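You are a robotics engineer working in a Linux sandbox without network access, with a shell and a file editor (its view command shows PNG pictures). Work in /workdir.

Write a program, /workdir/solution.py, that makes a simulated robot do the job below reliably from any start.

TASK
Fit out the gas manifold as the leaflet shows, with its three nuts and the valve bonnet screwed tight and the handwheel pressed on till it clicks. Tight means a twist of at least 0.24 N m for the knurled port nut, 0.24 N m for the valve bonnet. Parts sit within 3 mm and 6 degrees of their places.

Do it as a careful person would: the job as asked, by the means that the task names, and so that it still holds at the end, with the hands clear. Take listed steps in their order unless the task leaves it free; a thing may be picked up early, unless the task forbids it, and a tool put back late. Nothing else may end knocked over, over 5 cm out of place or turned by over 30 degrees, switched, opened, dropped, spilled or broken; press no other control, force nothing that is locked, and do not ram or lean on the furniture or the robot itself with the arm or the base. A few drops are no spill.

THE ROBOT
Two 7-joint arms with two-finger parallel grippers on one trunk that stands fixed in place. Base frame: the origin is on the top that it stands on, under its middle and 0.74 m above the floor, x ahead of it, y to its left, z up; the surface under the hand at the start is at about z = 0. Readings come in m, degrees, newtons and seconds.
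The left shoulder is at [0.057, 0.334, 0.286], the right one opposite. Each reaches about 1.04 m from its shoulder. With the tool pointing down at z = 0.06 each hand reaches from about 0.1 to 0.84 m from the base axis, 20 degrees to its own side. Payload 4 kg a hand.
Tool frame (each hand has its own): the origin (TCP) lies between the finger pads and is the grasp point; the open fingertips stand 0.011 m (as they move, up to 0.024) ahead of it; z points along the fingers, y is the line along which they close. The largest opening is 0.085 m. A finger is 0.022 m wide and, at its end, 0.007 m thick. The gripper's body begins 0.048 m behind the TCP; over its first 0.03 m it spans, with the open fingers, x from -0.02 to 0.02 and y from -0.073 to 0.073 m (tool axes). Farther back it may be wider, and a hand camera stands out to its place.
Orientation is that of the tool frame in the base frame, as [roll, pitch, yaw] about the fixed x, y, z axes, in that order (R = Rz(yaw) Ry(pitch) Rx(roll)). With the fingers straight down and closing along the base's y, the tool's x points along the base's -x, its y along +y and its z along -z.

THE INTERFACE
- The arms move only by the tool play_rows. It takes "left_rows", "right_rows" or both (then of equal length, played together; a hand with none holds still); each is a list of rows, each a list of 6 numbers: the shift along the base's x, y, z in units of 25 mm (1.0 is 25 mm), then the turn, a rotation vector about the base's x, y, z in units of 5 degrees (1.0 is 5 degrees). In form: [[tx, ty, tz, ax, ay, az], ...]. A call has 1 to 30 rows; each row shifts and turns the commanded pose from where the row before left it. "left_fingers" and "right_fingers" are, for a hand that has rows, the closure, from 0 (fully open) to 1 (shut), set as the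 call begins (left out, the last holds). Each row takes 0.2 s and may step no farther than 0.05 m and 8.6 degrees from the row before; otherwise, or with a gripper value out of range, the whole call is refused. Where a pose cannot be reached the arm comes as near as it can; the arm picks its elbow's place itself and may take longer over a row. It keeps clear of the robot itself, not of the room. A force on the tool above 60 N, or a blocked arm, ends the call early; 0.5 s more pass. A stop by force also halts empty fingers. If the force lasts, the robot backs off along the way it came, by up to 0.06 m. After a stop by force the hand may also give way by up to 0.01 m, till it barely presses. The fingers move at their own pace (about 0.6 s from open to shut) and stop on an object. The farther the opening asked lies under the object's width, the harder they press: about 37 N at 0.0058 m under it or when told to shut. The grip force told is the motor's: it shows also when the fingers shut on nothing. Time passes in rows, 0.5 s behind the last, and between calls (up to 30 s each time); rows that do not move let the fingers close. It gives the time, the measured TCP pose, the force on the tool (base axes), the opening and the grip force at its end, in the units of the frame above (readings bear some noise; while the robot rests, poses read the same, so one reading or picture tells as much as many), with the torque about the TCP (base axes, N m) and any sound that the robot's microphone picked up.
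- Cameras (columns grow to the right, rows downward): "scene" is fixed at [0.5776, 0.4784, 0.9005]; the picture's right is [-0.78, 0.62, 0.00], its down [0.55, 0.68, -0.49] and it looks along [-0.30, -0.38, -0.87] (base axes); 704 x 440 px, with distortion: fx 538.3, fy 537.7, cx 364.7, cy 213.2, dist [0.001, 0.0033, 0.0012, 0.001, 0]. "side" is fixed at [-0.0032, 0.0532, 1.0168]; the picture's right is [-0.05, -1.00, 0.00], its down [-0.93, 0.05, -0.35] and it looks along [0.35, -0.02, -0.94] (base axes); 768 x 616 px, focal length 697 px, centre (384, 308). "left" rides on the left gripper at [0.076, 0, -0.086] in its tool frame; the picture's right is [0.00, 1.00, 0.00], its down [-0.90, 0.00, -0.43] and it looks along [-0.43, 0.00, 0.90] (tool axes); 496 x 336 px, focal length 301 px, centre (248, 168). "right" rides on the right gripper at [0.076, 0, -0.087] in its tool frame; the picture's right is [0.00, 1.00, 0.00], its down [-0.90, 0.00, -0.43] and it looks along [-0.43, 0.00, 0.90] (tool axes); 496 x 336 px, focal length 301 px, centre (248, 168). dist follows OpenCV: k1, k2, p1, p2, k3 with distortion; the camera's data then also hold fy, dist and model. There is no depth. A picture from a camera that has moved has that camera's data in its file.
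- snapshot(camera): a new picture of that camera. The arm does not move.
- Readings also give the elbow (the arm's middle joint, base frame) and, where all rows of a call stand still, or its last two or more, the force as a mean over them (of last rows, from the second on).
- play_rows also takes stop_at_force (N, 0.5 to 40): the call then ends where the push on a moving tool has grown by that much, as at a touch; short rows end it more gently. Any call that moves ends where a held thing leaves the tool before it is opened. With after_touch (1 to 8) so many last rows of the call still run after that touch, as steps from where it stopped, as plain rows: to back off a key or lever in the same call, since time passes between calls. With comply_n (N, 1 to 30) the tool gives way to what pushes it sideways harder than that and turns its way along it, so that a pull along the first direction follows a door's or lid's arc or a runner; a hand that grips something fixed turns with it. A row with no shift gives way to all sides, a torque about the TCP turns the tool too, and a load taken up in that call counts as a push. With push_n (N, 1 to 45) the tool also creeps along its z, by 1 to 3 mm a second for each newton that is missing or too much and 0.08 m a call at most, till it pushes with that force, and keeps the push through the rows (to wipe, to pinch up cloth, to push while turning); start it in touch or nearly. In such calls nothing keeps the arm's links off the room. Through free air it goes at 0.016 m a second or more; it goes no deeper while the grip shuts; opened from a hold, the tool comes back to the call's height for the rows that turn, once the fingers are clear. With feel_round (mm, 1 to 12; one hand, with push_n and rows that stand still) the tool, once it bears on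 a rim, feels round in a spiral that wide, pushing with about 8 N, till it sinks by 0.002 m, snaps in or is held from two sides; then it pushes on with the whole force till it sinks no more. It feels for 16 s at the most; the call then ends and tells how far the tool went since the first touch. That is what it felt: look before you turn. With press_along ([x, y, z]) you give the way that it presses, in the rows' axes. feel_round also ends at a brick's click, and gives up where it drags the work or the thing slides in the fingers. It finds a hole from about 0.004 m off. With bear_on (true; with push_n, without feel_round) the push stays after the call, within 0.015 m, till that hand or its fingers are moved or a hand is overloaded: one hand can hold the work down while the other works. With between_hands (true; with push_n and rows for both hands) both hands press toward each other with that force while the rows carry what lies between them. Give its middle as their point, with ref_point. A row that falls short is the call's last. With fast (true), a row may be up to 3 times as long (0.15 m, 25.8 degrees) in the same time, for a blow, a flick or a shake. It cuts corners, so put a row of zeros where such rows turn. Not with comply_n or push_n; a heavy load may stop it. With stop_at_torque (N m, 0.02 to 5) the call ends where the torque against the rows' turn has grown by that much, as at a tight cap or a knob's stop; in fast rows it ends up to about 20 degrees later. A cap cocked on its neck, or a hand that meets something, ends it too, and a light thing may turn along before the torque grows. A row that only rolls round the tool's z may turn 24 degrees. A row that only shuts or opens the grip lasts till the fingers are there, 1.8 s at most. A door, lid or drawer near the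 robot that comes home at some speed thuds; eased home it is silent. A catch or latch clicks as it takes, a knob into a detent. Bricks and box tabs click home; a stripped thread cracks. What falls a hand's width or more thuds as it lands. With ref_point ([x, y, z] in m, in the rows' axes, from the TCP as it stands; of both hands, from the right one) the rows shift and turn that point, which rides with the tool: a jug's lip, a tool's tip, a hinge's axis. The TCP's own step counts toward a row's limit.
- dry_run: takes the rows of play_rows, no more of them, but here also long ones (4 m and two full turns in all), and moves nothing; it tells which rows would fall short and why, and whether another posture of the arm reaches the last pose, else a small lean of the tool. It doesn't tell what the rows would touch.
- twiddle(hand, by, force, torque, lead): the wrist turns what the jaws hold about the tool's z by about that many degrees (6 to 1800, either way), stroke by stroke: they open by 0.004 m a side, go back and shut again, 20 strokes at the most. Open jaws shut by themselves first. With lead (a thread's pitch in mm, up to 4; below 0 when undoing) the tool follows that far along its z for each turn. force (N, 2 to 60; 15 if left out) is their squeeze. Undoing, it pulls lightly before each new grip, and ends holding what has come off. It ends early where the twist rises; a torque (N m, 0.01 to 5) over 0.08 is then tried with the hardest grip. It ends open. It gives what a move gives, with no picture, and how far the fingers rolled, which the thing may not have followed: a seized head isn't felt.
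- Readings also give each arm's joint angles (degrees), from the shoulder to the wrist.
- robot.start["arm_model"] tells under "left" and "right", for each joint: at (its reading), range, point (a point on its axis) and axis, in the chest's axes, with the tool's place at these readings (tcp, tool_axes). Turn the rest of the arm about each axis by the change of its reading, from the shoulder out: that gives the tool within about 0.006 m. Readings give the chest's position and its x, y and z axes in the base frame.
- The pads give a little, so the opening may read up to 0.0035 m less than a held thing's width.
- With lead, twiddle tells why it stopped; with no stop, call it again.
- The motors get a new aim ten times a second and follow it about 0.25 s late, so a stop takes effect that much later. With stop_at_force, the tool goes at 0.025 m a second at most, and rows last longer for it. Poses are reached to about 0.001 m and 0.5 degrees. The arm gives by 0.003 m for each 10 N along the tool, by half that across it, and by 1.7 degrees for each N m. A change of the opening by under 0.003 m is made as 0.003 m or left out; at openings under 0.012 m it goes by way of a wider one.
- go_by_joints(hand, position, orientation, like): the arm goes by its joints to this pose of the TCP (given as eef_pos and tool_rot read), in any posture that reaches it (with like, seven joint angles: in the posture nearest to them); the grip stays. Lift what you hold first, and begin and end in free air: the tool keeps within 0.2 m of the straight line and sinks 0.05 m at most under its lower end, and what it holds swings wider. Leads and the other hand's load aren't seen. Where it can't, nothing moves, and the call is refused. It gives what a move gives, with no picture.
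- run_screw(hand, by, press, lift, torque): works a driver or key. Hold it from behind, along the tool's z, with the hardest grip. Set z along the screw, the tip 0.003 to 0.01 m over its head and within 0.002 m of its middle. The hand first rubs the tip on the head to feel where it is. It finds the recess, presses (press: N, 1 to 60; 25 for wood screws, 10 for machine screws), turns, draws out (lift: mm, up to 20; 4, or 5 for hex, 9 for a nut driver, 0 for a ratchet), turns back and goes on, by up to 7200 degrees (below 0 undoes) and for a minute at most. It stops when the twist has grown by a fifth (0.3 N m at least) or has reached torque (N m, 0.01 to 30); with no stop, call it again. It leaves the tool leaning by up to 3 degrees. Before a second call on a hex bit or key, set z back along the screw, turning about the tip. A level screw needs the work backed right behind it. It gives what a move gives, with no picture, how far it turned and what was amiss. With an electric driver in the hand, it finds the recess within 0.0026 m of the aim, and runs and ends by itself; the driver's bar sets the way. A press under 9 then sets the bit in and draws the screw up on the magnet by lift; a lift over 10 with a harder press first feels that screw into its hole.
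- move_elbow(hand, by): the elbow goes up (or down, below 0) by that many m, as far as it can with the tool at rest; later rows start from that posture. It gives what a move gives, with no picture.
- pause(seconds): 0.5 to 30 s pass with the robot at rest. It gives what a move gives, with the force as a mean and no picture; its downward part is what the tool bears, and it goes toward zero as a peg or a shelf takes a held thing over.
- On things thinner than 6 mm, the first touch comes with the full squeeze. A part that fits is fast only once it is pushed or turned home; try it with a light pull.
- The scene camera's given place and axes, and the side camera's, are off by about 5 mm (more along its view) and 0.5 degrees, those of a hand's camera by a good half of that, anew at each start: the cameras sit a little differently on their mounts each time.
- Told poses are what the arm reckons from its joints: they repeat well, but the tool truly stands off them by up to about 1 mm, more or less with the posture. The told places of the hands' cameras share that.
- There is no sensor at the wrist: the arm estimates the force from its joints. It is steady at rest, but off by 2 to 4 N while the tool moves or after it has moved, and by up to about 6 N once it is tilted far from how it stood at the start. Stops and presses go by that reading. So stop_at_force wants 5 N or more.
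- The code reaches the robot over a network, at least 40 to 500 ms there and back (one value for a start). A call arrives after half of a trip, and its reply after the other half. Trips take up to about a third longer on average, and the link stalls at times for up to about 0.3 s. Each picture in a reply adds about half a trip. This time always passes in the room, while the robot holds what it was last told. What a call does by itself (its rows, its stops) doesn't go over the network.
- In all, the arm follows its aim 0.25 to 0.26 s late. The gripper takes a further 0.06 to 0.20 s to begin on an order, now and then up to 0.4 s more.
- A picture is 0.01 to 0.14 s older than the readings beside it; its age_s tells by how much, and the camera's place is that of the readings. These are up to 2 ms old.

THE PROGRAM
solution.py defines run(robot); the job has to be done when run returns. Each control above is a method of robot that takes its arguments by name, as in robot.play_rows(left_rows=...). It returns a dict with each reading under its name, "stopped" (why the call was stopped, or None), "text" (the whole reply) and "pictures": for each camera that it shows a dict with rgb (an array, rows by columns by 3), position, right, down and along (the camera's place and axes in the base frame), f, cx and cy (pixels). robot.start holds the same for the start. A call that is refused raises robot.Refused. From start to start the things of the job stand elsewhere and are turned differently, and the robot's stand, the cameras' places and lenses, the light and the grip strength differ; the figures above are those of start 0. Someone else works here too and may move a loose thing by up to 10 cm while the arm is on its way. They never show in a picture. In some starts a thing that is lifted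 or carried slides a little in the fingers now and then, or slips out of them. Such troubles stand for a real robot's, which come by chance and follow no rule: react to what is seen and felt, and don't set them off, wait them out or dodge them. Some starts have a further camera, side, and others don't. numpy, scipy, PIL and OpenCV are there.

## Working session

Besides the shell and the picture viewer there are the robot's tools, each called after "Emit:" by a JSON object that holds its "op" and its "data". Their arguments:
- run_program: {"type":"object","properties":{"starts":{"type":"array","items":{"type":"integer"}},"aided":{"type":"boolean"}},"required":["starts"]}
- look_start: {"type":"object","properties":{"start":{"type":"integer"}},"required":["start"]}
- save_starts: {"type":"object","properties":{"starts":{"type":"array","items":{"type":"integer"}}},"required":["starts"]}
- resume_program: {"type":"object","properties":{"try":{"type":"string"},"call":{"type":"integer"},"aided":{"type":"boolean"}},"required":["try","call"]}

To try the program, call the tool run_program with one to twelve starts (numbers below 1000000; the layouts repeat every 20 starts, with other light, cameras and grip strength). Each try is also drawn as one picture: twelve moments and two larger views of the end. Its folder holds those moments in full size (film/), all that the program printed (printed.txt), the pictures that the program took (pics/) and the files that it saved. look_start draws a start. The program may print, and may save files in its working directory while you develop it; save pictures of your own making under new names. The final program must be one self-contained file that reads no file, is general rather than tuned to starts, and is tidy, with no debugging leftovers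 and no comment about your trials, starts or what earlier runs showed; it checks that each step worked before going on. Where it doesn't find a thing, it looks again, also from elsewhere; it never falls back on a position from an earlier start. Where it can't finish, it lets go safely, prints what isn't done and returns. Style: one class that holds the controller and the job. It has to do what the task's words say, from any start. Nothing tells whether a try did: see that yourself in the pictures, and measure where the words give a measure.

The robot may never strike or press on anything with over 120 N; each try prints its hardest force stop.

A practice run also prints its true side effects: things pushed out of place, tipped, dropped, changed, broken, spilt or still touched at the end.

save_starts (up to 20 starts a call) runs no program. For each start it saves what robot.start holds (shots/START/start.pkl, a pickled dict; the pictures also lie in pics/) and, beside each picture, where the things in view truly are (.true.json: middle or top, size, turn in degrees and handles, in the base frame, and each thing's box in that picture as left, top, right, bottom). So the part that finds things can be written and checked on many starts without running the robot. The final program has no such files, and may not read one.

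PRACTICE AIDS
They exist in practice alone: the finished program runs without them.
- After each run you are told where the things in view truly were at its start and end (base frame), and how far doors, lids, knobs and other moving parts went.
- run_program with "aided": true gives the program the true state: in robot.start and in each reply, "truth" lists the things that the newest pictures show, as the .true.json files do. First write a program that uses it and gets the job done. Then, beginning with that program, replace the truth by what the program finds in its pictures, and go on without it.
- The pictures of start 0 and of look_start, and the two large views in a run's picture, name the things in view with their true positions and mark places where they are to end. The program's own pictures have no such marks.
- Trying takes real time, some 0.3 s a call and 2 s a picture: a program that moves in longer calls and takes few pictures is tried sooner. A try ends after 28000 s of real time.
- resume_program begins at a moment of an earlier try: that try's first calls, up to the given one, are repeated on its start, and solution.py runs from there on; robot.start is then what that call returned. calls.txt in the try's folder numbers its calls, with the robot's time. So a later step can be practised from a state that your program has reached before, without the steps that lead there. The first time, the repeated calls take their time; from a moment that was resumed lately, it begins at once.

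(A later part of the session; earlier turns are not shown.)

```bash
cd /workdir && cat src/30_find.py
```

```text
    # ------------------------------------------------------------------ finding the manifold

    def look(self, hand, target, distance, slant=0.0, earlier=(), angles=None):
        """A picture of target from about slant off the vertical and unlike the earlier ones."""
        if angles is None:
            angles = combinations(range(0, 360, 15), (-15, 0, 15, 30, 45))
        choices = np.array([(*angle, *place) for angle in angles for place in PICTURE_PLACES])
        rays = unit(np.c_[choices[:, 2:], np.ones(len(choices))] @ CAMERA_AXES)
        poses = poses_placing(CAMERA_PLACE + distance * rays, target, choices[:, :2])
        ways = -dot(tool_axes(poses), rays[:, None])
        cost = self.effort(hand, poses) + np.abs(tilt_of(ways) - slant) / 8 + np.abs(choices[:, 2])
        for view in earlier:
            alike = np.degrees(np.arccos(np.clip(ways @ unit(view.place - target), -1, 1)))
            cost += np.maximum(32 - alike, 0) / 5
        lines = target + ways[:, None] * np.linspace(0.04, distance, 16)[:, None]
        there = [thing for name in PORTS for thing in self.stack(name)] + self.loose
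        there = [thing for thing in there if apart(thing.centre, target) < 0.03]
        cost += 4 * (self.room(lines, there).min(axis=1) < 0.008)
        order = [index for index in cost.argsort() if tilt_of(ways[index]) < 55]
        for batch in np.array_split(order, max(len(order) // 100, 1)):
            gaps = self.clearance(hand, poses[batch], self.opening(hand), other_at=READY[OTHER[hand]])
            for index in batch[gaps > 0.015][:4]:
                if self.travel(hand, poses[index]):
                    return self.snap(hand)
        raise RuntimeError(f"the {hand} camera cannot get a view of {target.round(3)}")

    @staticmethod
    def patches(mask):
        """The smallest rectangles round the patches of a mask: (middle, longer side) in pixels."""
        closed = cv2.morphologyEx(mask.astype(np.uint8), cv2.MORPH_CLOSE, np.ones((3, 3)))
        outlines = cv2.findContours(closed, cv2.RETR_EXTERNAL, cv2.CHAIN_APPROX_SIMPLE)[0]
        boxes = [cv2.minAreaRect(outline) for outline in outlines if cv2.contourArea(outline) > 25]
        return [(np.array(middle), max(sides) + 1) for middle, sides, _ in boxes]

    def colours_at(self, view, image, points):
        pixels = self.project(view, points).astype(np.float32)
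        return cv2.remap(image, pixels[None], None, cv2.INTER_LINEAR)[0]

    def spot_manifold(self, view):
        """Place the kit's frame by the brass vent, the blue plate and the row of ports."""
        def set_frame(vent, yaw):
            self.kit_origin = vent * (1, 1, 0) - about(UP, yaw) @ (0, PORTS["VENT"], 0)
            self.kit_yaw = yaw

        plate = combinations((-0.055, -0.035, 0.03, 0.04), np.linspace(-0.155, 0.155, 32), (0.02,))
        guesses = []
        for pixel, _ in self.patches(self.tint(view, "brass") > 0.6):
            vent = self.point_at_height(view, pixel, PORT_TOP - 0.008)
            blue = []
            for yaw in range(-180, 180):
                set_frame(vent, yaw)
                blue.append(self.colours_at(view, self.tint(view, "blue"),
                                            self.kit_point(plate)).mean())
            guesses.append((max(blue), vent, np.argmax(blue) - 180))
        best = (GOOD_SCORE, None, 0.0)
        for _, vent, yaw in sorted(guesses, key=lambda guess: -guess[0])[:3]:
            for turn in np.arange(-7, 7.1, 0.7):
                set_frame(vent, yaw + turn)
                ports = [self.port(name) for name in PORTS]
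                shift, score = self.best_shift([view], ports, grid(0.016, 0.0008))
                if score > best[0]:
                    best = (score, self.kit_origin + shift, self.kit_yaw)
        self.log("manifold", best, [(g[0].round(2), g[2]) for g in guesses])  # DEV
        _, self.kit_origin, self.kit_yaw = best
        return self.kit_origin is not None

    def find_manifold(self):
        for x, y in itertools.product((0.36, 0.30, 0.42), (-0.03, 0.15, -0.2)):
            hand = "left" if y > -0.1 else "right"
            self.use(hand)
            if (self.travel(hand, np.array([x, y, 0.25, 0.0, 0.0]))
                    and self.spot_manifold(self.snap(hand))):
                return
        raise RuntimeError("the manifold was not found")

    def calibrate(self, hand):
        """Learn how a camera sits on its mount and what colour it gives the grey board."""
        self.use(hand)
        views = []
        for heading, pitch, slant, along in CALIBRATION_VIEWS:
            target = self.kit_point((0, SIDE[hand] * along, PORT_TOP))
            angles = combinations(self.kit_yaw + SIDE[hand] * heading + np.array((0, -15, 15)),
                                  (pitch,))
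            try:
                views.append(self.look(hand, target, 0.2, slant, (), angles))
            except RuntimeError:
                self.log("calibration view skipped", hand, heading, pitch)  # DEV
                continue
        board = self.kit_point(combinations((-0.1, -0.08, 0.08), np.linspace(-0.2, 0.2, 21), (0.01,)))
        greys = [self.colours_at(view, view.raw, board)[self.in_sight(view, board)] for view in views]
        if len(views) < 3:
            raise RuntimeError(f"the {hand} camera could not be calibrated")
        grey = np.median(np.concatenate(greys), axis=0)
        self.white[hand] = grey.mean() / grey
        for view in views:
            self.apply_calibration(view)
        score = self.adjust(views)
        self.log("calibrated", hand, self.mount[hand][:3] * 1000, np.degrees(self.mount[hand][3:]), self.kit_origin, self.kit_yaw, score, grey)  # DEV
        if score < GOOD_SCORE:
            raise RuntimeError(f"the {hand} camera does not show the ports clearly")
        return self.kit_origin, self.kit_yaw

    # ------------------------------------------------------------------ finding the parts

    def open_floor(self, view):
        """Masks of where a picture shows the work area: all of it, less the plate, less the label."""
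        rows, columns = view.raw.shape[:2]
        pixels = np.stack(np.meshgrid(np.arange(1.5, columns, 4), np.arange(1.5, rows, 4)), axis=-1)
        ends = self.point_at_height(view, pixels, 0.027)
        lines = ends[:, :, None] + np.linspace(0, 0.55, 20)[:, None] * (view.place - ends)[:, :, None]
        lying = [thing for thing in self.loose if thing.stand is None]
        shown = ((self.room(lines, lying).min(axis=-1) > 0.005) & self.in_sight(view, ends, 0, 0.006)
                 & (box_distance(self.kit_coordinates(ends), WORK_AREA) < 0)
                 & (apart(ends, view.place) < 1.3 * view.place[2]))
        on_plate, on_board = (self.kit_coordinates(self.point_at_height(view, pixels, height))
                              for height in (0.02, 0.01))
        plain = shown & (np.minimum(box_distance(on_plate, PLATE), box_distance(on_board, PLATE)) > 0.003)
        return [cv2.resize(mask.astype(np.uint8), (columns, rows), interpolation=cv2.INTER_NEAREST) > 0
                for mask in (shown, plain, plain & (box_distance(on_board, LABEL) > 0.004))]

    def steel_spots(self, view, plain):
        """Pixels round which sharp colourless edges run in all directions, with their strength."""
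        light = np.log(view.rgb.mean(axis=2) + 40)
        slope = (cv2.Sobel(light, -1, 1, 0) + 1j * cv2.Sobel(light, -1, 0, 1)) / 4
        pixel_size = (view.place[2] - 0.02) / view.focal
        coloured = np.max([self.tint(view, colour) for colour in ("brass", "red", "blue", "green")],
                          axis=0) > 0.6
        masked = cv2.dilate((coloured | ~plain).astype(np.uint8),
                            np.ones((2 * int(0.005 / pixel_size) + 1,) * 2))
        sharp, turn = np.where(masked, 0, np.maximum(np.abs(slope) - 0.07, 0)), 2 * np.angle(slope)
        sigma = 0.011 / pixel_size
        total, *straight = (sigma * cv2.GaussianBlur(sharp * share, (0, 0), sigma)
                            for share in (1, np.cos(turn), np.sin(turn)))
        density = total - np.hypot(*straight)
        peaks = (density == cv2.dilate(density, np.ones((int(4 * sigma),) * 2))) & (density > 0.35)
        spots = np.argwhere(peaks)
        self.log("  steel", [(self.point_at_height(view, s[::-1], 0.03)[:2].round(3).tolist(), round(float(density[tuple(s)]), 2)) for s in spots])  # DEV
        return [(spot[::-1], density[tuple(spot)]) for spot in spots]

    def sightings(self, view, kinds):
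        """Rough bodies for what in a picture might be loose parts of these kinds."""
        shown, plain, not_blue = self.open_floor(view)
        found = []
        for kind in kinds:
            form = SHAPES[kind]
            length = form.top - form.foot
            if form.colour is None:
                spots = [(pixel, None, strength) for pixel, strength in self.steel_spots(view, plain)]
            else:
                mask = (self.tint(view, form.colour) > 0.6) & (not_blue if kind == "poppet" else shown)
                spots = [(pixel, size, 1.0) for pixel, size in self.patches(mask)]
            for pixel, size, strength in spots:
                place = self.point_at_height(view, pixel, 0.01 + min(length / 2, 0.02))
                if size is not None:
                    size *= (place - view.place) @ view.axes[2] / view.focal
                    if not (0.85 * max(2 * form.radius, 0.55 * length) < size
                            < 1.2 * np.hypot(2 * form.radius, length) + 0.003):
                        continue
                found.append(body(kind, place))
                found[-1].score = strength
        return found, shown

    def take_stock(self, view, kinds):
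        """Bring the list of loose parts up to date with a picture.

        Gives what was sighted in it and the mask of what it shows.
        """
        sighted, shown = self.sightings(view, kinds)
        core = cv2.erode(shown.astype(np.float32), np.ones((25, 25)), borderValue=0)
        fresh = sighted
        for thing in self.loose:
            again = [new for new in sighted
                     if new.kind == thing.kind and apart(new.centre, thing.centre) < 0.025]
            fresh = [new for new in fresh if not any(new is old for old in again)]
            if again:
                thing.score, thing.missed = max(thing.score, again[0].score), 0
            elif thing.kind in kinds and thing.stand is None:
                thing.missed += self.colours_at(view, core, thing.centre[None])[0] > 0.5
        self.loose = [thing for thing in self.loose if thing.missed < 2] + fresh
        nuts = sorted(self.known("nut"), key=lambda nut: -nut.score)
        spare_nuts = nuts[sum(kind == "nut" for kind, _ in self.to_do):]
        for thing in spare_nuts + self.known("ferrule"):
            glints = [bonnet for bonnet in self.known("bonnet") if apart(bonnet.centre, thing.centre) < 0.023]
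            if glints or thing.score < 0.8 and thing.kind == "nut":
                self.forget(thing)
        return sighted, shown

    def known(self, kind):
        return [thing for thing in self.loose if thing.kind == kind]

    def forget(self, thing):
        self.loose = [other for other in self.loose if other is not thing]

    def survey(self, kinds, start, until=None):
        """Look over the work area, outward from start, till all is seen or until() holds."""
        low, high = WORK_AREA
        cells = self.kit_point(combinations(np.arange(low[0] + 0.02, high[0], 0.025),
                                            np.arange(low[1] + 0.02, high[1], 0.025), (0.028,)))
        cells = cells[self.room(cells, self.loose) > 0.0075]
        while len(cells):
            first = cells[apart(cells, start).argmin()]
            target = cells[apart(cells, first) < 0.16].mean(axis=0)
            hand = self.hands_by_distance(target)[0]
            self.use(hand)
            seen = apart(cells, first) < 0.03
            try:
                view = self.look(hand, target, *SURVEY_VIEWS[self.searches % len(SURVEY_VIEWS)])
            except RuntimeError:
                self.log("survey view skipped", target)  # DEV
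                cells = cells[~seen]
                continue
            shown = self.take_stock(view, kinds)[1].astype(np.float32)
            shown[:20], shown[-20:], shown[:, :20], shown[:, -20:] = 0, 0, 0, 0
            cells = cells[~seen & (self.colours_at(view, shown, cells) < 0.5)]
            self.log("survey", hand, target, len(cells), [(t.kind, t.centre[:2].round(3).tolist()) for t in self.loose if t.stand is None])  # DEV
            if until is not None and until():
                return

    def read_stores(self):
        """See which pegs carry a ring and which tube stands in which hole of the rack."""
        places = self.kit_point(PEGS + RACK_HOLES)
        hand = self.hands_by_distance(places.mean(axis=0))[0]
        self.use(hand)
        self.loose = [thing for thing in self.loose if thing.stand is None]
        stored = [body("ring", place, stand=body("peg", place)) for place in places[:3]]
        stored += [body("blanking rod", place, stand=body("rack hole", place)) for place in places[3:]]
        self.loose += stored
        views = []
        for target in (places[1], places[4]):
            views.append(self.look(hand, target, 0.22, 20, views))
        for thing in stored:
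            if thing.kind == "ring":
                kinds, points = ["ring"], thing.centre + 0.8 * (rim_points(thing)[:8] - thing.centre)
            else:
                kinds, points = TUBES.values(), thing.centre + np.linspace(-0.01, 0.03, 9)[:, None] * UP
            likeness = {kind: np.concatenate([
                self.colours_at(view, self.tint(view, SHAPES[kind].colour), points)[
                    self.in_sight(view, points)] for view in views] + [[0.0]]).mean() for kind in kinds}
            self.log("stored", thing.centre, likeness)  # DEV
            self.forget(thing)
            kind = max(likeness, key=likeness.get)
            if likeness[kind] > 0.3:
                self.loose.append(body(kind, thing.centre, stand=thing.stand))

    def inspect(self, thing):
        """Measure a loose part from close by; None if it is not there."""
        hand = self.hands_by_distance(thing.centre)[0]
        self.use(hand)
        self.set_fingers(hand, FULL_OPENING)
        if thing.stand is not None:
            views = [self.look(hand, thing.centre + thing.shape.top * UP / 2, 0.19, 15)]
            found = self.relocate(views, thing, 0.003, [thing.stand])
        else:
            views, places = [], []
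            for slant in (0, 28, 28):
                views.append(self.look(hand, thing.centre, 0.19, slant, views))
                sighted = self.take_stock(views[-1], {thing.kind, *SCATTERED})[0]
                places += [new.centre for new in sighted
                           if new.kind == thing.kind and apart(new.centre, thing.centre) < 0.025]
                if places:
                    thing.centre = np.median(places, axis=0)
                elif slant:
                    self.log("inspect: nothing at", thing.kind, thing.centre)  # DEV
                    self.forget(thing)
                    return None
            floors = sorted({self.floor_height(point) for point in thing.centre + grid(0.03, 0.03)})
            found = self.resolve(views, thing.kind, thing.centre, floors)
            if found.kind in EITHER_WAY_UP and tilt_of(found.axis) > 75:
                local = self.kit_coordinates(found.centre)
                off_board = about(UP, self.kit_yaw) @ (local - np.clip(local, *BOARD)) * (1, 1, 0)
                found.axis *= np.copysign(1, found.axis @ (thing.axis + 100 * off_board))
        self.log("inspected", found.kind, found.centre, tilt_of(found.axis), found.axis, found.score, self.check(found))  # DEV
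        self.forget(thing)
        if found.score < (GOOD_SCORE if thing.stand is None else FAIR_SCORE):
            return None
        self.loose = [other for other in self.loose
                      if apart(other.centre, found.centre) > found.shape.radius + 0.002] + [found]
        return found

    def locate(self, kind, near):
        """Find and measure a loose part of a kind, the nearest to a point first."""
        def inspect_known():
            for _ in range(4):
                if self.known(kind) and not found:
                    nearest = min(self.known(kind), key=lambda thing: apart(thing.centre, near))
                    self.last_seen[kind] = nearest.centre
                    found.extend(filter(None, [self.inspect(nearest)]))
            return bool(found)

        found = []
        if not inspect_known() and kind not in SCATTERED:
            self.read_stores()
        if not inspect_known():
            self.searches += 1
            self.survey([kind], self.last_seen.get(kind, near), inspect_known)
        if not found:
            raise RuntimeError(f"no loose {kind} was found")
        return found[0]
```

```bash
cd /workdir && cat src/40_handle.py
```

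```text
    # ------------------------------------------------------------------ picking up

    def check_hold(self, hand):
        """Raise if the part that a hand should hold has left its fingers."""
        held = self.held[hand]
        if held is not None and abs(self.opening(hand) - held.width) > 0.003:
            self.held[hand] = None
            self.last_seen[held.kind] = self.position(hand)
            self.log("LOST", held.kind, self.position(hand), self.opening(hand))  # DEV
            raise RuntimeError(f"the {held.kind} is not in the fingers")

    @staticmethod
    def in_tool(thing, place, axes, width):
        """A thing as it is held by fingers that are width apart."""
        held = body(thing.kind, (thing.centre - place) @ axes, thing.axis @ axes)
        held.width = width
        return held

    @staticmethod
    def upright_pitch(held):
        """The tool's pitch at which a held part stands upright."""
        return np.degrees(np.arctan2(held.axis[0], -held.axis[2]))

    @staticmethod
    def headings_across(thing):
        """The headings at which the fingers close at right angles to a thing's axis."""
        facing = np.degrees(np.arctan2(thing.axis[1], thing.axis[0]))
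        return np.arange(0, 360, 10) if tilt_of(thing.axis) < 1 else facing + np.array([0, 180])

    @staticmethod
    def in_base(held, place, axes):
        return body(held.kind, place + axes @ held.centre, axes @ held.axis)

    def grasp_options(self, hand, thing, point, choices, width):
        """Grasp poses and their costs, which are infinite where a grasp is blocked or too slight.

        A choice is a heading, a pitch, and how far the point lies off the pads' middle line and
        behind the fingertips.
        """
        tip, away = tip_reach(width), READY[OTHER[hand]]
        poses = poses_placing(np.c_[choices[:, 2], 0 * choices[:, 2], tip - choices[:, 3]], point,
                              choices[:, :2])
        barrel = thing.centre + thing.shape.barrel[:, None] * thing.axis
        local = (barrel - poses[:, None, :3]) @ tool_axes(poses)
        gripped = 0.0005 * ((np.abs(local[..., 0]) < HALF_PAD - 0.001)
                            & (local[..., 2] < tip - 0.0005)).sum(axis=1)
        usable = np.flatnonzero(gripped >= min(0.004, 0.0003 * len(barrel)))
        for way, opening, gap in ((poses, width, 0.0), (poses, width + 0.014, 0.0),
                                  (backed_off(poses), width + 0.014, 0.003)):
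            usable = usable[self.clearance(hand, way[usable], opening, None, [thing], away) > gap]
        leeway = self.clearance(hand, shifted(poses[usable], 0.007 * UP), width + 0.02, None, [thing], away)
        costs = np.full(len(poses), np.inf)
        costs[usable] = (400 * np.maximum(0.008 - leeway, 0) + 400 * np.maximum(0.008 - gripped[usable], 0)
                         + 100 * np.abs(choices[usable, 2]) + np.abs(choices[usable, 1]) / 40)
        return poses, costs

    def can_carry(self, hand, grasp, held, goals):
        """Whether there is a way to a grasp, and from it to one of the goals."""
        away = READY[OTHER[hand]]
        return (len(goals) > 0
                and self.route(hand, self.aim[hand], backed_off(grasp), held.width + 0.014, None, away)
                and any(self.route(hand, shifted(grasp, LIFT * UP), goal, held.width, held, away)
                        for goal in goals))

    def seating_poses(self, hand, held, port):
        """The poses at all headings that hold a part upright on its port, with their clearances."""
        angles = combinations(range(0, 360, 15), [self.upright_pitch(held)])
        poses = poses_placing(held.centre, np.r_[self.port(port).centre[:2], held.shape.rest], angles)
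        away = READY[OTHER[hand]]
        return poses, np.minimum(self.clearance(hand, poses, held.width, other_at=away) + 0.001,
                                 self.clearance(hand, poses, held.width + 0.012, None, self.stack(port), away))

    def fitting_grasp(self, thing, port, steepest):
        """A hand and pose that take a part so that it can go straight on its port, or None."""
        form, width = thing.shape, 2 * thing.shape.radius
        pinch = form.pinch
        if tilt_of(thing.axis) < 1:
            pinch = max(pinch, self.floor_height(thing.centre) + 0.0002 - thing.centre[2])
        choices = combinations(self.headings_across(thing), range(-steepest, steepest + 1, 5), (0.0,),
                               (0.0, -0.0015, -0.003, -0.0045))
        options = []
        for rank, hand in enumerate(self.hands_by_distance(thing.centre)):
            poses, costs = self.grasp_options(hand, thing, thing.centre + pinch * thing.axis, choices, width)
            axes = thing.axis @ tool_axes(poses)
            after = np.abs(np.degrees(np.arctan2(axes[:, 0], -axes[:, 2])))
            costs += (self.effort(hand, poses) + rank - 1000 * choices[:, 3]
                      + (after + np.abs(choices[:, 1])) / 4)
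            costs[after > steepest + 1] = np.inf
            options += [(costs[index], hand, poses[index]) for index in costs.argsort()[:20]]
        for cost, hand, pose in sorted(options, key=lambda option: option[0]):
            if np.isfinite(cost):
                held = self.in_tool(thing, pose[:3], tool_axes(pose), width)
                seated, gaps = self.seating_poses(hand, held, port)
                above = shifted(seated[gaps > 0], (0.06 - form.foot) * UP)
                if len(above) > 2 and self.can_carry(hand, pose, held, above[::len(above) // 3]):
                    self.log("grasp", hand, pose, self.upright_pitch(held), cost)  # DEV
                    return hand, pose
        return None

    def pick(self, hand, thing, pose, width):
        """Grasp a part at a pose, after a last look at it, and lift it clear."""
        self.use(hand)
        self.set_fingers(hand, width + 0.014)
        back = -BACK_OFF * tool_axes(pose)[:, 2]
        if not self.travel(hand, shifted(pose, back)):
            raise RuntimeError(f"there is no way to the {thing.kind}")
        view = self.snap(hand)
        again = self.relocate([view], thing, 0.003, [thing.stand] if thing.stand else [])
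        self.log("  last look", again.centre - thing.centre, again.score, view.tcp - self.aim[hand][:3])  # DEV
        self.last_seen[thing.kind] = thing.centre
        if again.score < 0.6 * thing.score:
            raise RuntimeError(f"the {thing.kind} is no longer where it was seen")
        self.take_up_pose(hand)
        pose = np.r_[pose[:3] + again.centre - thing.centre, self.aim[hand][3], pose[4]]
        self.go(hand, shifted(pose, back * 0.8))
        if not self.play(hand, [pose], step=0.004, stop_at_force=8.0):
            if np.linalg.norm(self.aim[hand][:3] - pose[:3]) > 0.003:
                self.go(hand, shifted(pose, back))
                raise RuntimeError(f"the fingers met something on the way to the {thing.kind}")
        self.set_fingers(hand, width - 0.006)
        self.log("  gripped", self.opening(hand), self.position(hand) - pose[:3])  # DEV
        if abs(self.opening(hand) - width) > 0.003:
            self.set_fingers(hand, max(self.opening(hand), width) + 0.014)
            self.go(hand, shifted(pose, back))
            raise RuntimeError(f"the fingers missed the {thing.kind}")
        held = self.held[hand] = self.in_tool(again, self.position(hand), tool_axes(pose),
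                                              self.opening(hand))
        held.centre[1] = 0.0
        self.forget(thing)
        self.go(hand, shifted(pose, LIFT * UP), step=0.012)
        self.check_hold(hand)
        self.log("  lifted", held.centre, self.check_held(hand))  # DEV

    def measure_held(self, hand, view):
        """See how the part sits in the fingers now; gives its body in the base frame."""
        self.check_hold(hand)
        held = self.held[hand]
        expected = self.in_base(held, view.tcp, view.tool)
        pivot = expected.centre + (held.shape.pinch + held.shape.top) / 2 * expected.axis
        fits = []
        for swing, slide in ((0, 4), (0, 16), *((swing, 10) for swing in (-9, 9, -20, 20, -36, 36))):
            turn = about(view.tool[:, 1], swing)
            guess = body(held.kind, pivot + turn @ (expected.centre - pivot), turn @ expected.axis)
            slides = np.outer(np.arange(-slide, slide + 0.1, 0.5) / 1000, view.tool[:, 2])
            guess.centre += self.best_shift([view], [guess], slides)[0]
            fits.append(self.refine([view], guess, (0.0005, 0.0005, 0.002),
                                    (0.3, 6.0 if swing else 1.0, 0.3), (), view.tool))
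        found = max(fits, key=lambda fit: fit.score + 0.1 * (fit is fits[0]))
        if found.score < FAIR_SCORE:
            found = expected
        seen = self.in_tool(found, view.tcp, view.tool, held.width)
        self.log("  held", seen.centre, seen.axis, "was", held.centre, [round(float(f.score), 2) for f in fits], self.check_held(hand))  # DEV
        held.centre, held.axis = seen.centre, seen.axis
        return found

    # ------------------------------------------------------------------ setting down

    def free_spots(self, hand, near, without):
        """Bare places on the board where a hand can pick from straight above, nearest first."""
        spots = self.kit_point(combinations(np.arange(-0.16, 0.081, 0.04),
                                            np.arange(-0.32, 0.321, 0.04), (BOARD[1][2],)))
        above = poses_placing((0, 0, 0.03), spots, np.tile((90.0 * SIDE[hand], 0.0), (len(spots), 1)))
        round_about = spots[:, None] + grid(0.04, 0.02, (0.008,))
        spots = spots[(self.room(round_about, without).min(axis=1) > 0.0075)
                      & (self.clearance(hand, above, 0.06, None, without, READY[OTHER[hand]]) > 0.005)]
        return spots[apart(spots, near).argsort()]

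    def resting_poses(self, hand, held, pitch, spots, without=()):
        """Clear poses with this pitch that hold a part over one of the spots, the best first."""
        choices = combinations(range(len(spots)), range(0, 360, 20))
        level = np.r_[0, 0, 0, 0, pitch]
        axes, fingers = tool_axes(level), tool_balls(held.width)
        height = max(resting_height(held.shape, tilt_of(axes @ held.axis)),
                     ((held.centre - fingers[:, :3]) @ axes[2] + fingers[:, 3]).max())
        places = spots[choices[:, 0].astype(int)] + (height + 0.001) * UP
        poses = poses_placing(held.centre, places, np.c_[choices[:, 1], np.full(len(choices), pitch)])
        away = READY[OTHER[hand]]
        poses = poses[self.clearance(hand, poses, held.width, None, without, away) > 0.0005]
        for way in (backed_off, lambda poses: shifted(poses, 0.03 * UP)):
            poses = poses[self.clearance(hand, way(poses), held.width + 0.014, None, without, away) > 0.012]
        cost = self.effort(hand, poses)
        if len(poses) and tilt_of(axes @ held.axis) > 45:
            cost -= 4 * self.ways_to_raise(poses[:, :3] + tool_axes(poses) @ held.centre,
                                           tool_axes(poses) @ held.axis, without)
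        return shifted(poses[cost.argsort()], 0.025 * UP)

    def ways_to_raise(self, centres, axes, without):
        """For each way that a part might lie: how many steep grasps could reach it from its top."""
        facing = np.degrees(np.arctan2(axes[:, 1], axes[:, 0]))
        count = 0
        for hand, (turn, pitch) in itertools.product(SIDE, ((0, 50), (180, -35))):
            poses = poses_placing((0, 0, 0.035), centres, np.c_[facing + turn, np.full(len(axes), pitch)])
            count += np.minimum(*(self.clearance(hand, way, 0.04, None, without, READY[OTHER[hand]])
                                  for way in (poses, backed_off(poses)))) > 0.005
        return count

    def set_down(self, hand, pitches):
        """Put the held part on a free spot of the board, with the tool at one of the pitches."""
        held = self.held[hand]
        spots = self.free_spots(hand, self.aim[hand][:3], ())
        if not any(self.travel(hand, pose) for pitch in pitches for some in (spots[:8], spots[8:])
                   for pose in self.resting_poses(hand, held, pitch, some)[:24:4]):
            raise RuntimeError(f"there is no place to put the {held.kind} down")
        seen = self.measure_held(hand, self.snap(hand))
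        lowest = min(seen.centre[2] - resting_height(held.shape, tilt_of(seen.axis)), self.lowest(hand))
        self.touch_down(hand, lowest - self.floor_height(seen.centre) - 0.0003)
        self.loose.append(self.let_go(hand))

    def empty_hands(self):
        """Put down whatever is held: standing if that can be done, or else lying."""
        for hand, held in self.held.items():
            if held is not None:
                self.check_hold(hand)
                pitches = self.upright_pitch(held) + np.array([0, 90, -90, 180, -180])
                self.set_down(hand, [*pitches[np.abs(pitches) < 61], 0])

    def lowest(self, hand):
        centres, radii = arm_balls(hand, self.aim[hand][None], self.opening(hand))
        return (centres[0, :, 2] - radii).min()

    def let_go(self, hand):
        """Open the fingers and draw them away; gives the body of the part as it was left."""
        self.check_hold(hand)
        pose, held = self.aim[hand], self.held[hand]
        left = self.in_base(held, pose[:3], tool_axes(pose))
        left.score = 1.0
        self.held[hand] = None
        self.last_seen[held.kind] = left.centre
        self.set_fingers(hand, held.width + 0.012)
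        self.go(hand, backed_off(pose), step=0.012)
        return left

    def turning_plans(self, hand, thing):
        """Ways to grasp a part and set it down again, standing or lying, each with its cost."""
        form, tilt = thing.shape, tilt_of(thing.axis)
        steady = min(0.6 * np.degrees(np.arctan2(form.radius, -form.foot)), 25)
        grips = [(self.headings_across(thing), 2 * form.radius)]
        if abs(tilt - 90) < 8 and form.top - form.foot < 0.03:
            grips.append((grips[0][0] + 90, form.top - form.foot))
        spots_on_pad = combinations((0.0,) if tilt < 1 else np.linspace(-0.009, 0.009, 7),
                                    np.linspace(-0.005, 0.007, 7))
        for headings, width in grips:
            choices = np.array([(*angles, *spot) for angles in combinations(headings, PITCHES)
                                for spot in spots_on_pad])
            poses, costs = self.grasp_options(hand, thing, thing.centre + form.barrel.mean() * thing.axis,
                                              choices, width)
            axes = tool_axes(poses)
            centres = ((thing.centre - poses[:, None, :3]) @ axes)[:, 0]
            for pitch in PITCHES:
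                up = tool_axes(np.r_[0, 0, 0, 0, pitch])[2]
                after = np.degrees(np.arccos(np.clip(thing.axis @ axes @ up, -1, 1)))
                corner = tip_reach(width) * up[2] - HALF_PAD * abs(up[0])
                drop = np.maximum(centres @ up - resting_height(form, after) - corner + 0.001, 0)
                lean = np.minimum(after, 180 - after) if thing.kind in EITHER_WAY_UP else after
                stands = (lean < steady) & (thing.kind not in TUBES.values())
                total = costs + 700 * drop + abs(pitch) / 40 + np.select(
                    [drop > 0.003, stands, np.abs(after - 90) < 6, after > 170],
                    [np.inf, 2 * lean / steady + 3 * (after > 90), 20, 30], np.inf)
                best = total.reshape(-1, len(spots_on_pad)).argmin(axis=1)
                for index in best + len(spots_on_pad) * np.arange(len(best)):
                    if np.isfinite(total[index]):
                        yield SimpleNamespace(cost=total[index], hand=hand, pose=poses[index],
                                              width=width, pitch=pitch, stands=stands[index])

    def turning_plan(self, thing):
        """The best way to take a part to a free spot, standing if possible; None if there is none."""
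        hands = self.hands_by_distance(thing.centre)
        spots = {hand: self.free_spots(hand, thing.centre, [thing])[::3] for hand in hands}
        plans = sorted((plan for hand in hands for plan in self.turning_plans(hand, thing)),
                       key=lambda plan: plan.cost + 1.5 * hands.index(plan.hand))
        for stands in (True, False):
            for plan in [plan for plan in plans if plan.stands == stands][:30]:
                held = self.in_tool(thing, plan.pose[:3], tool_axes(plan.pose), plan.width)
                goals = self.resting_poses(plan.hand, held, plan.pitch, spots[plan.hand], [thing])
                if self.can_carry(plan.hand, plan.pose, held, goals[:12:4]):
                    self.log("turning plan", vars(plan), held.centre)  # DEV
                    return plan
        return None

    def fetch(self, kind, port):
        """Get a part of a kind into a hand so that it can be held upright; gives that hand."""
        self.empty_hands()
        near = self.port(port).centre
        for _ in range(5):
            thing = self.locate(kind, near)
            grasp = self.fitting_grasp(thing, port, 20)
            plan = None if grasp else self.turning_plan(thing)
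            if not grasp and not (plan and plan.stands):
                grasp = self.fitting_grasp(thing, port, 55)
            if grasp:
                self.pick(grasp[0], thing, grasp[1], 2 * thing.shape.radius)
                return grasp[0]
            if not plan:
                raise RuntimeError(f"no grasp was found for the {kind}")
            self.pick(plan.hand, thing, plan.pose, plan.width)
            self.set_down(plan.hand, [plan.pitch])
            near = self.last_seen[kind]
        raise RuntimeError(f"the {kind} could not be stood upright")
```

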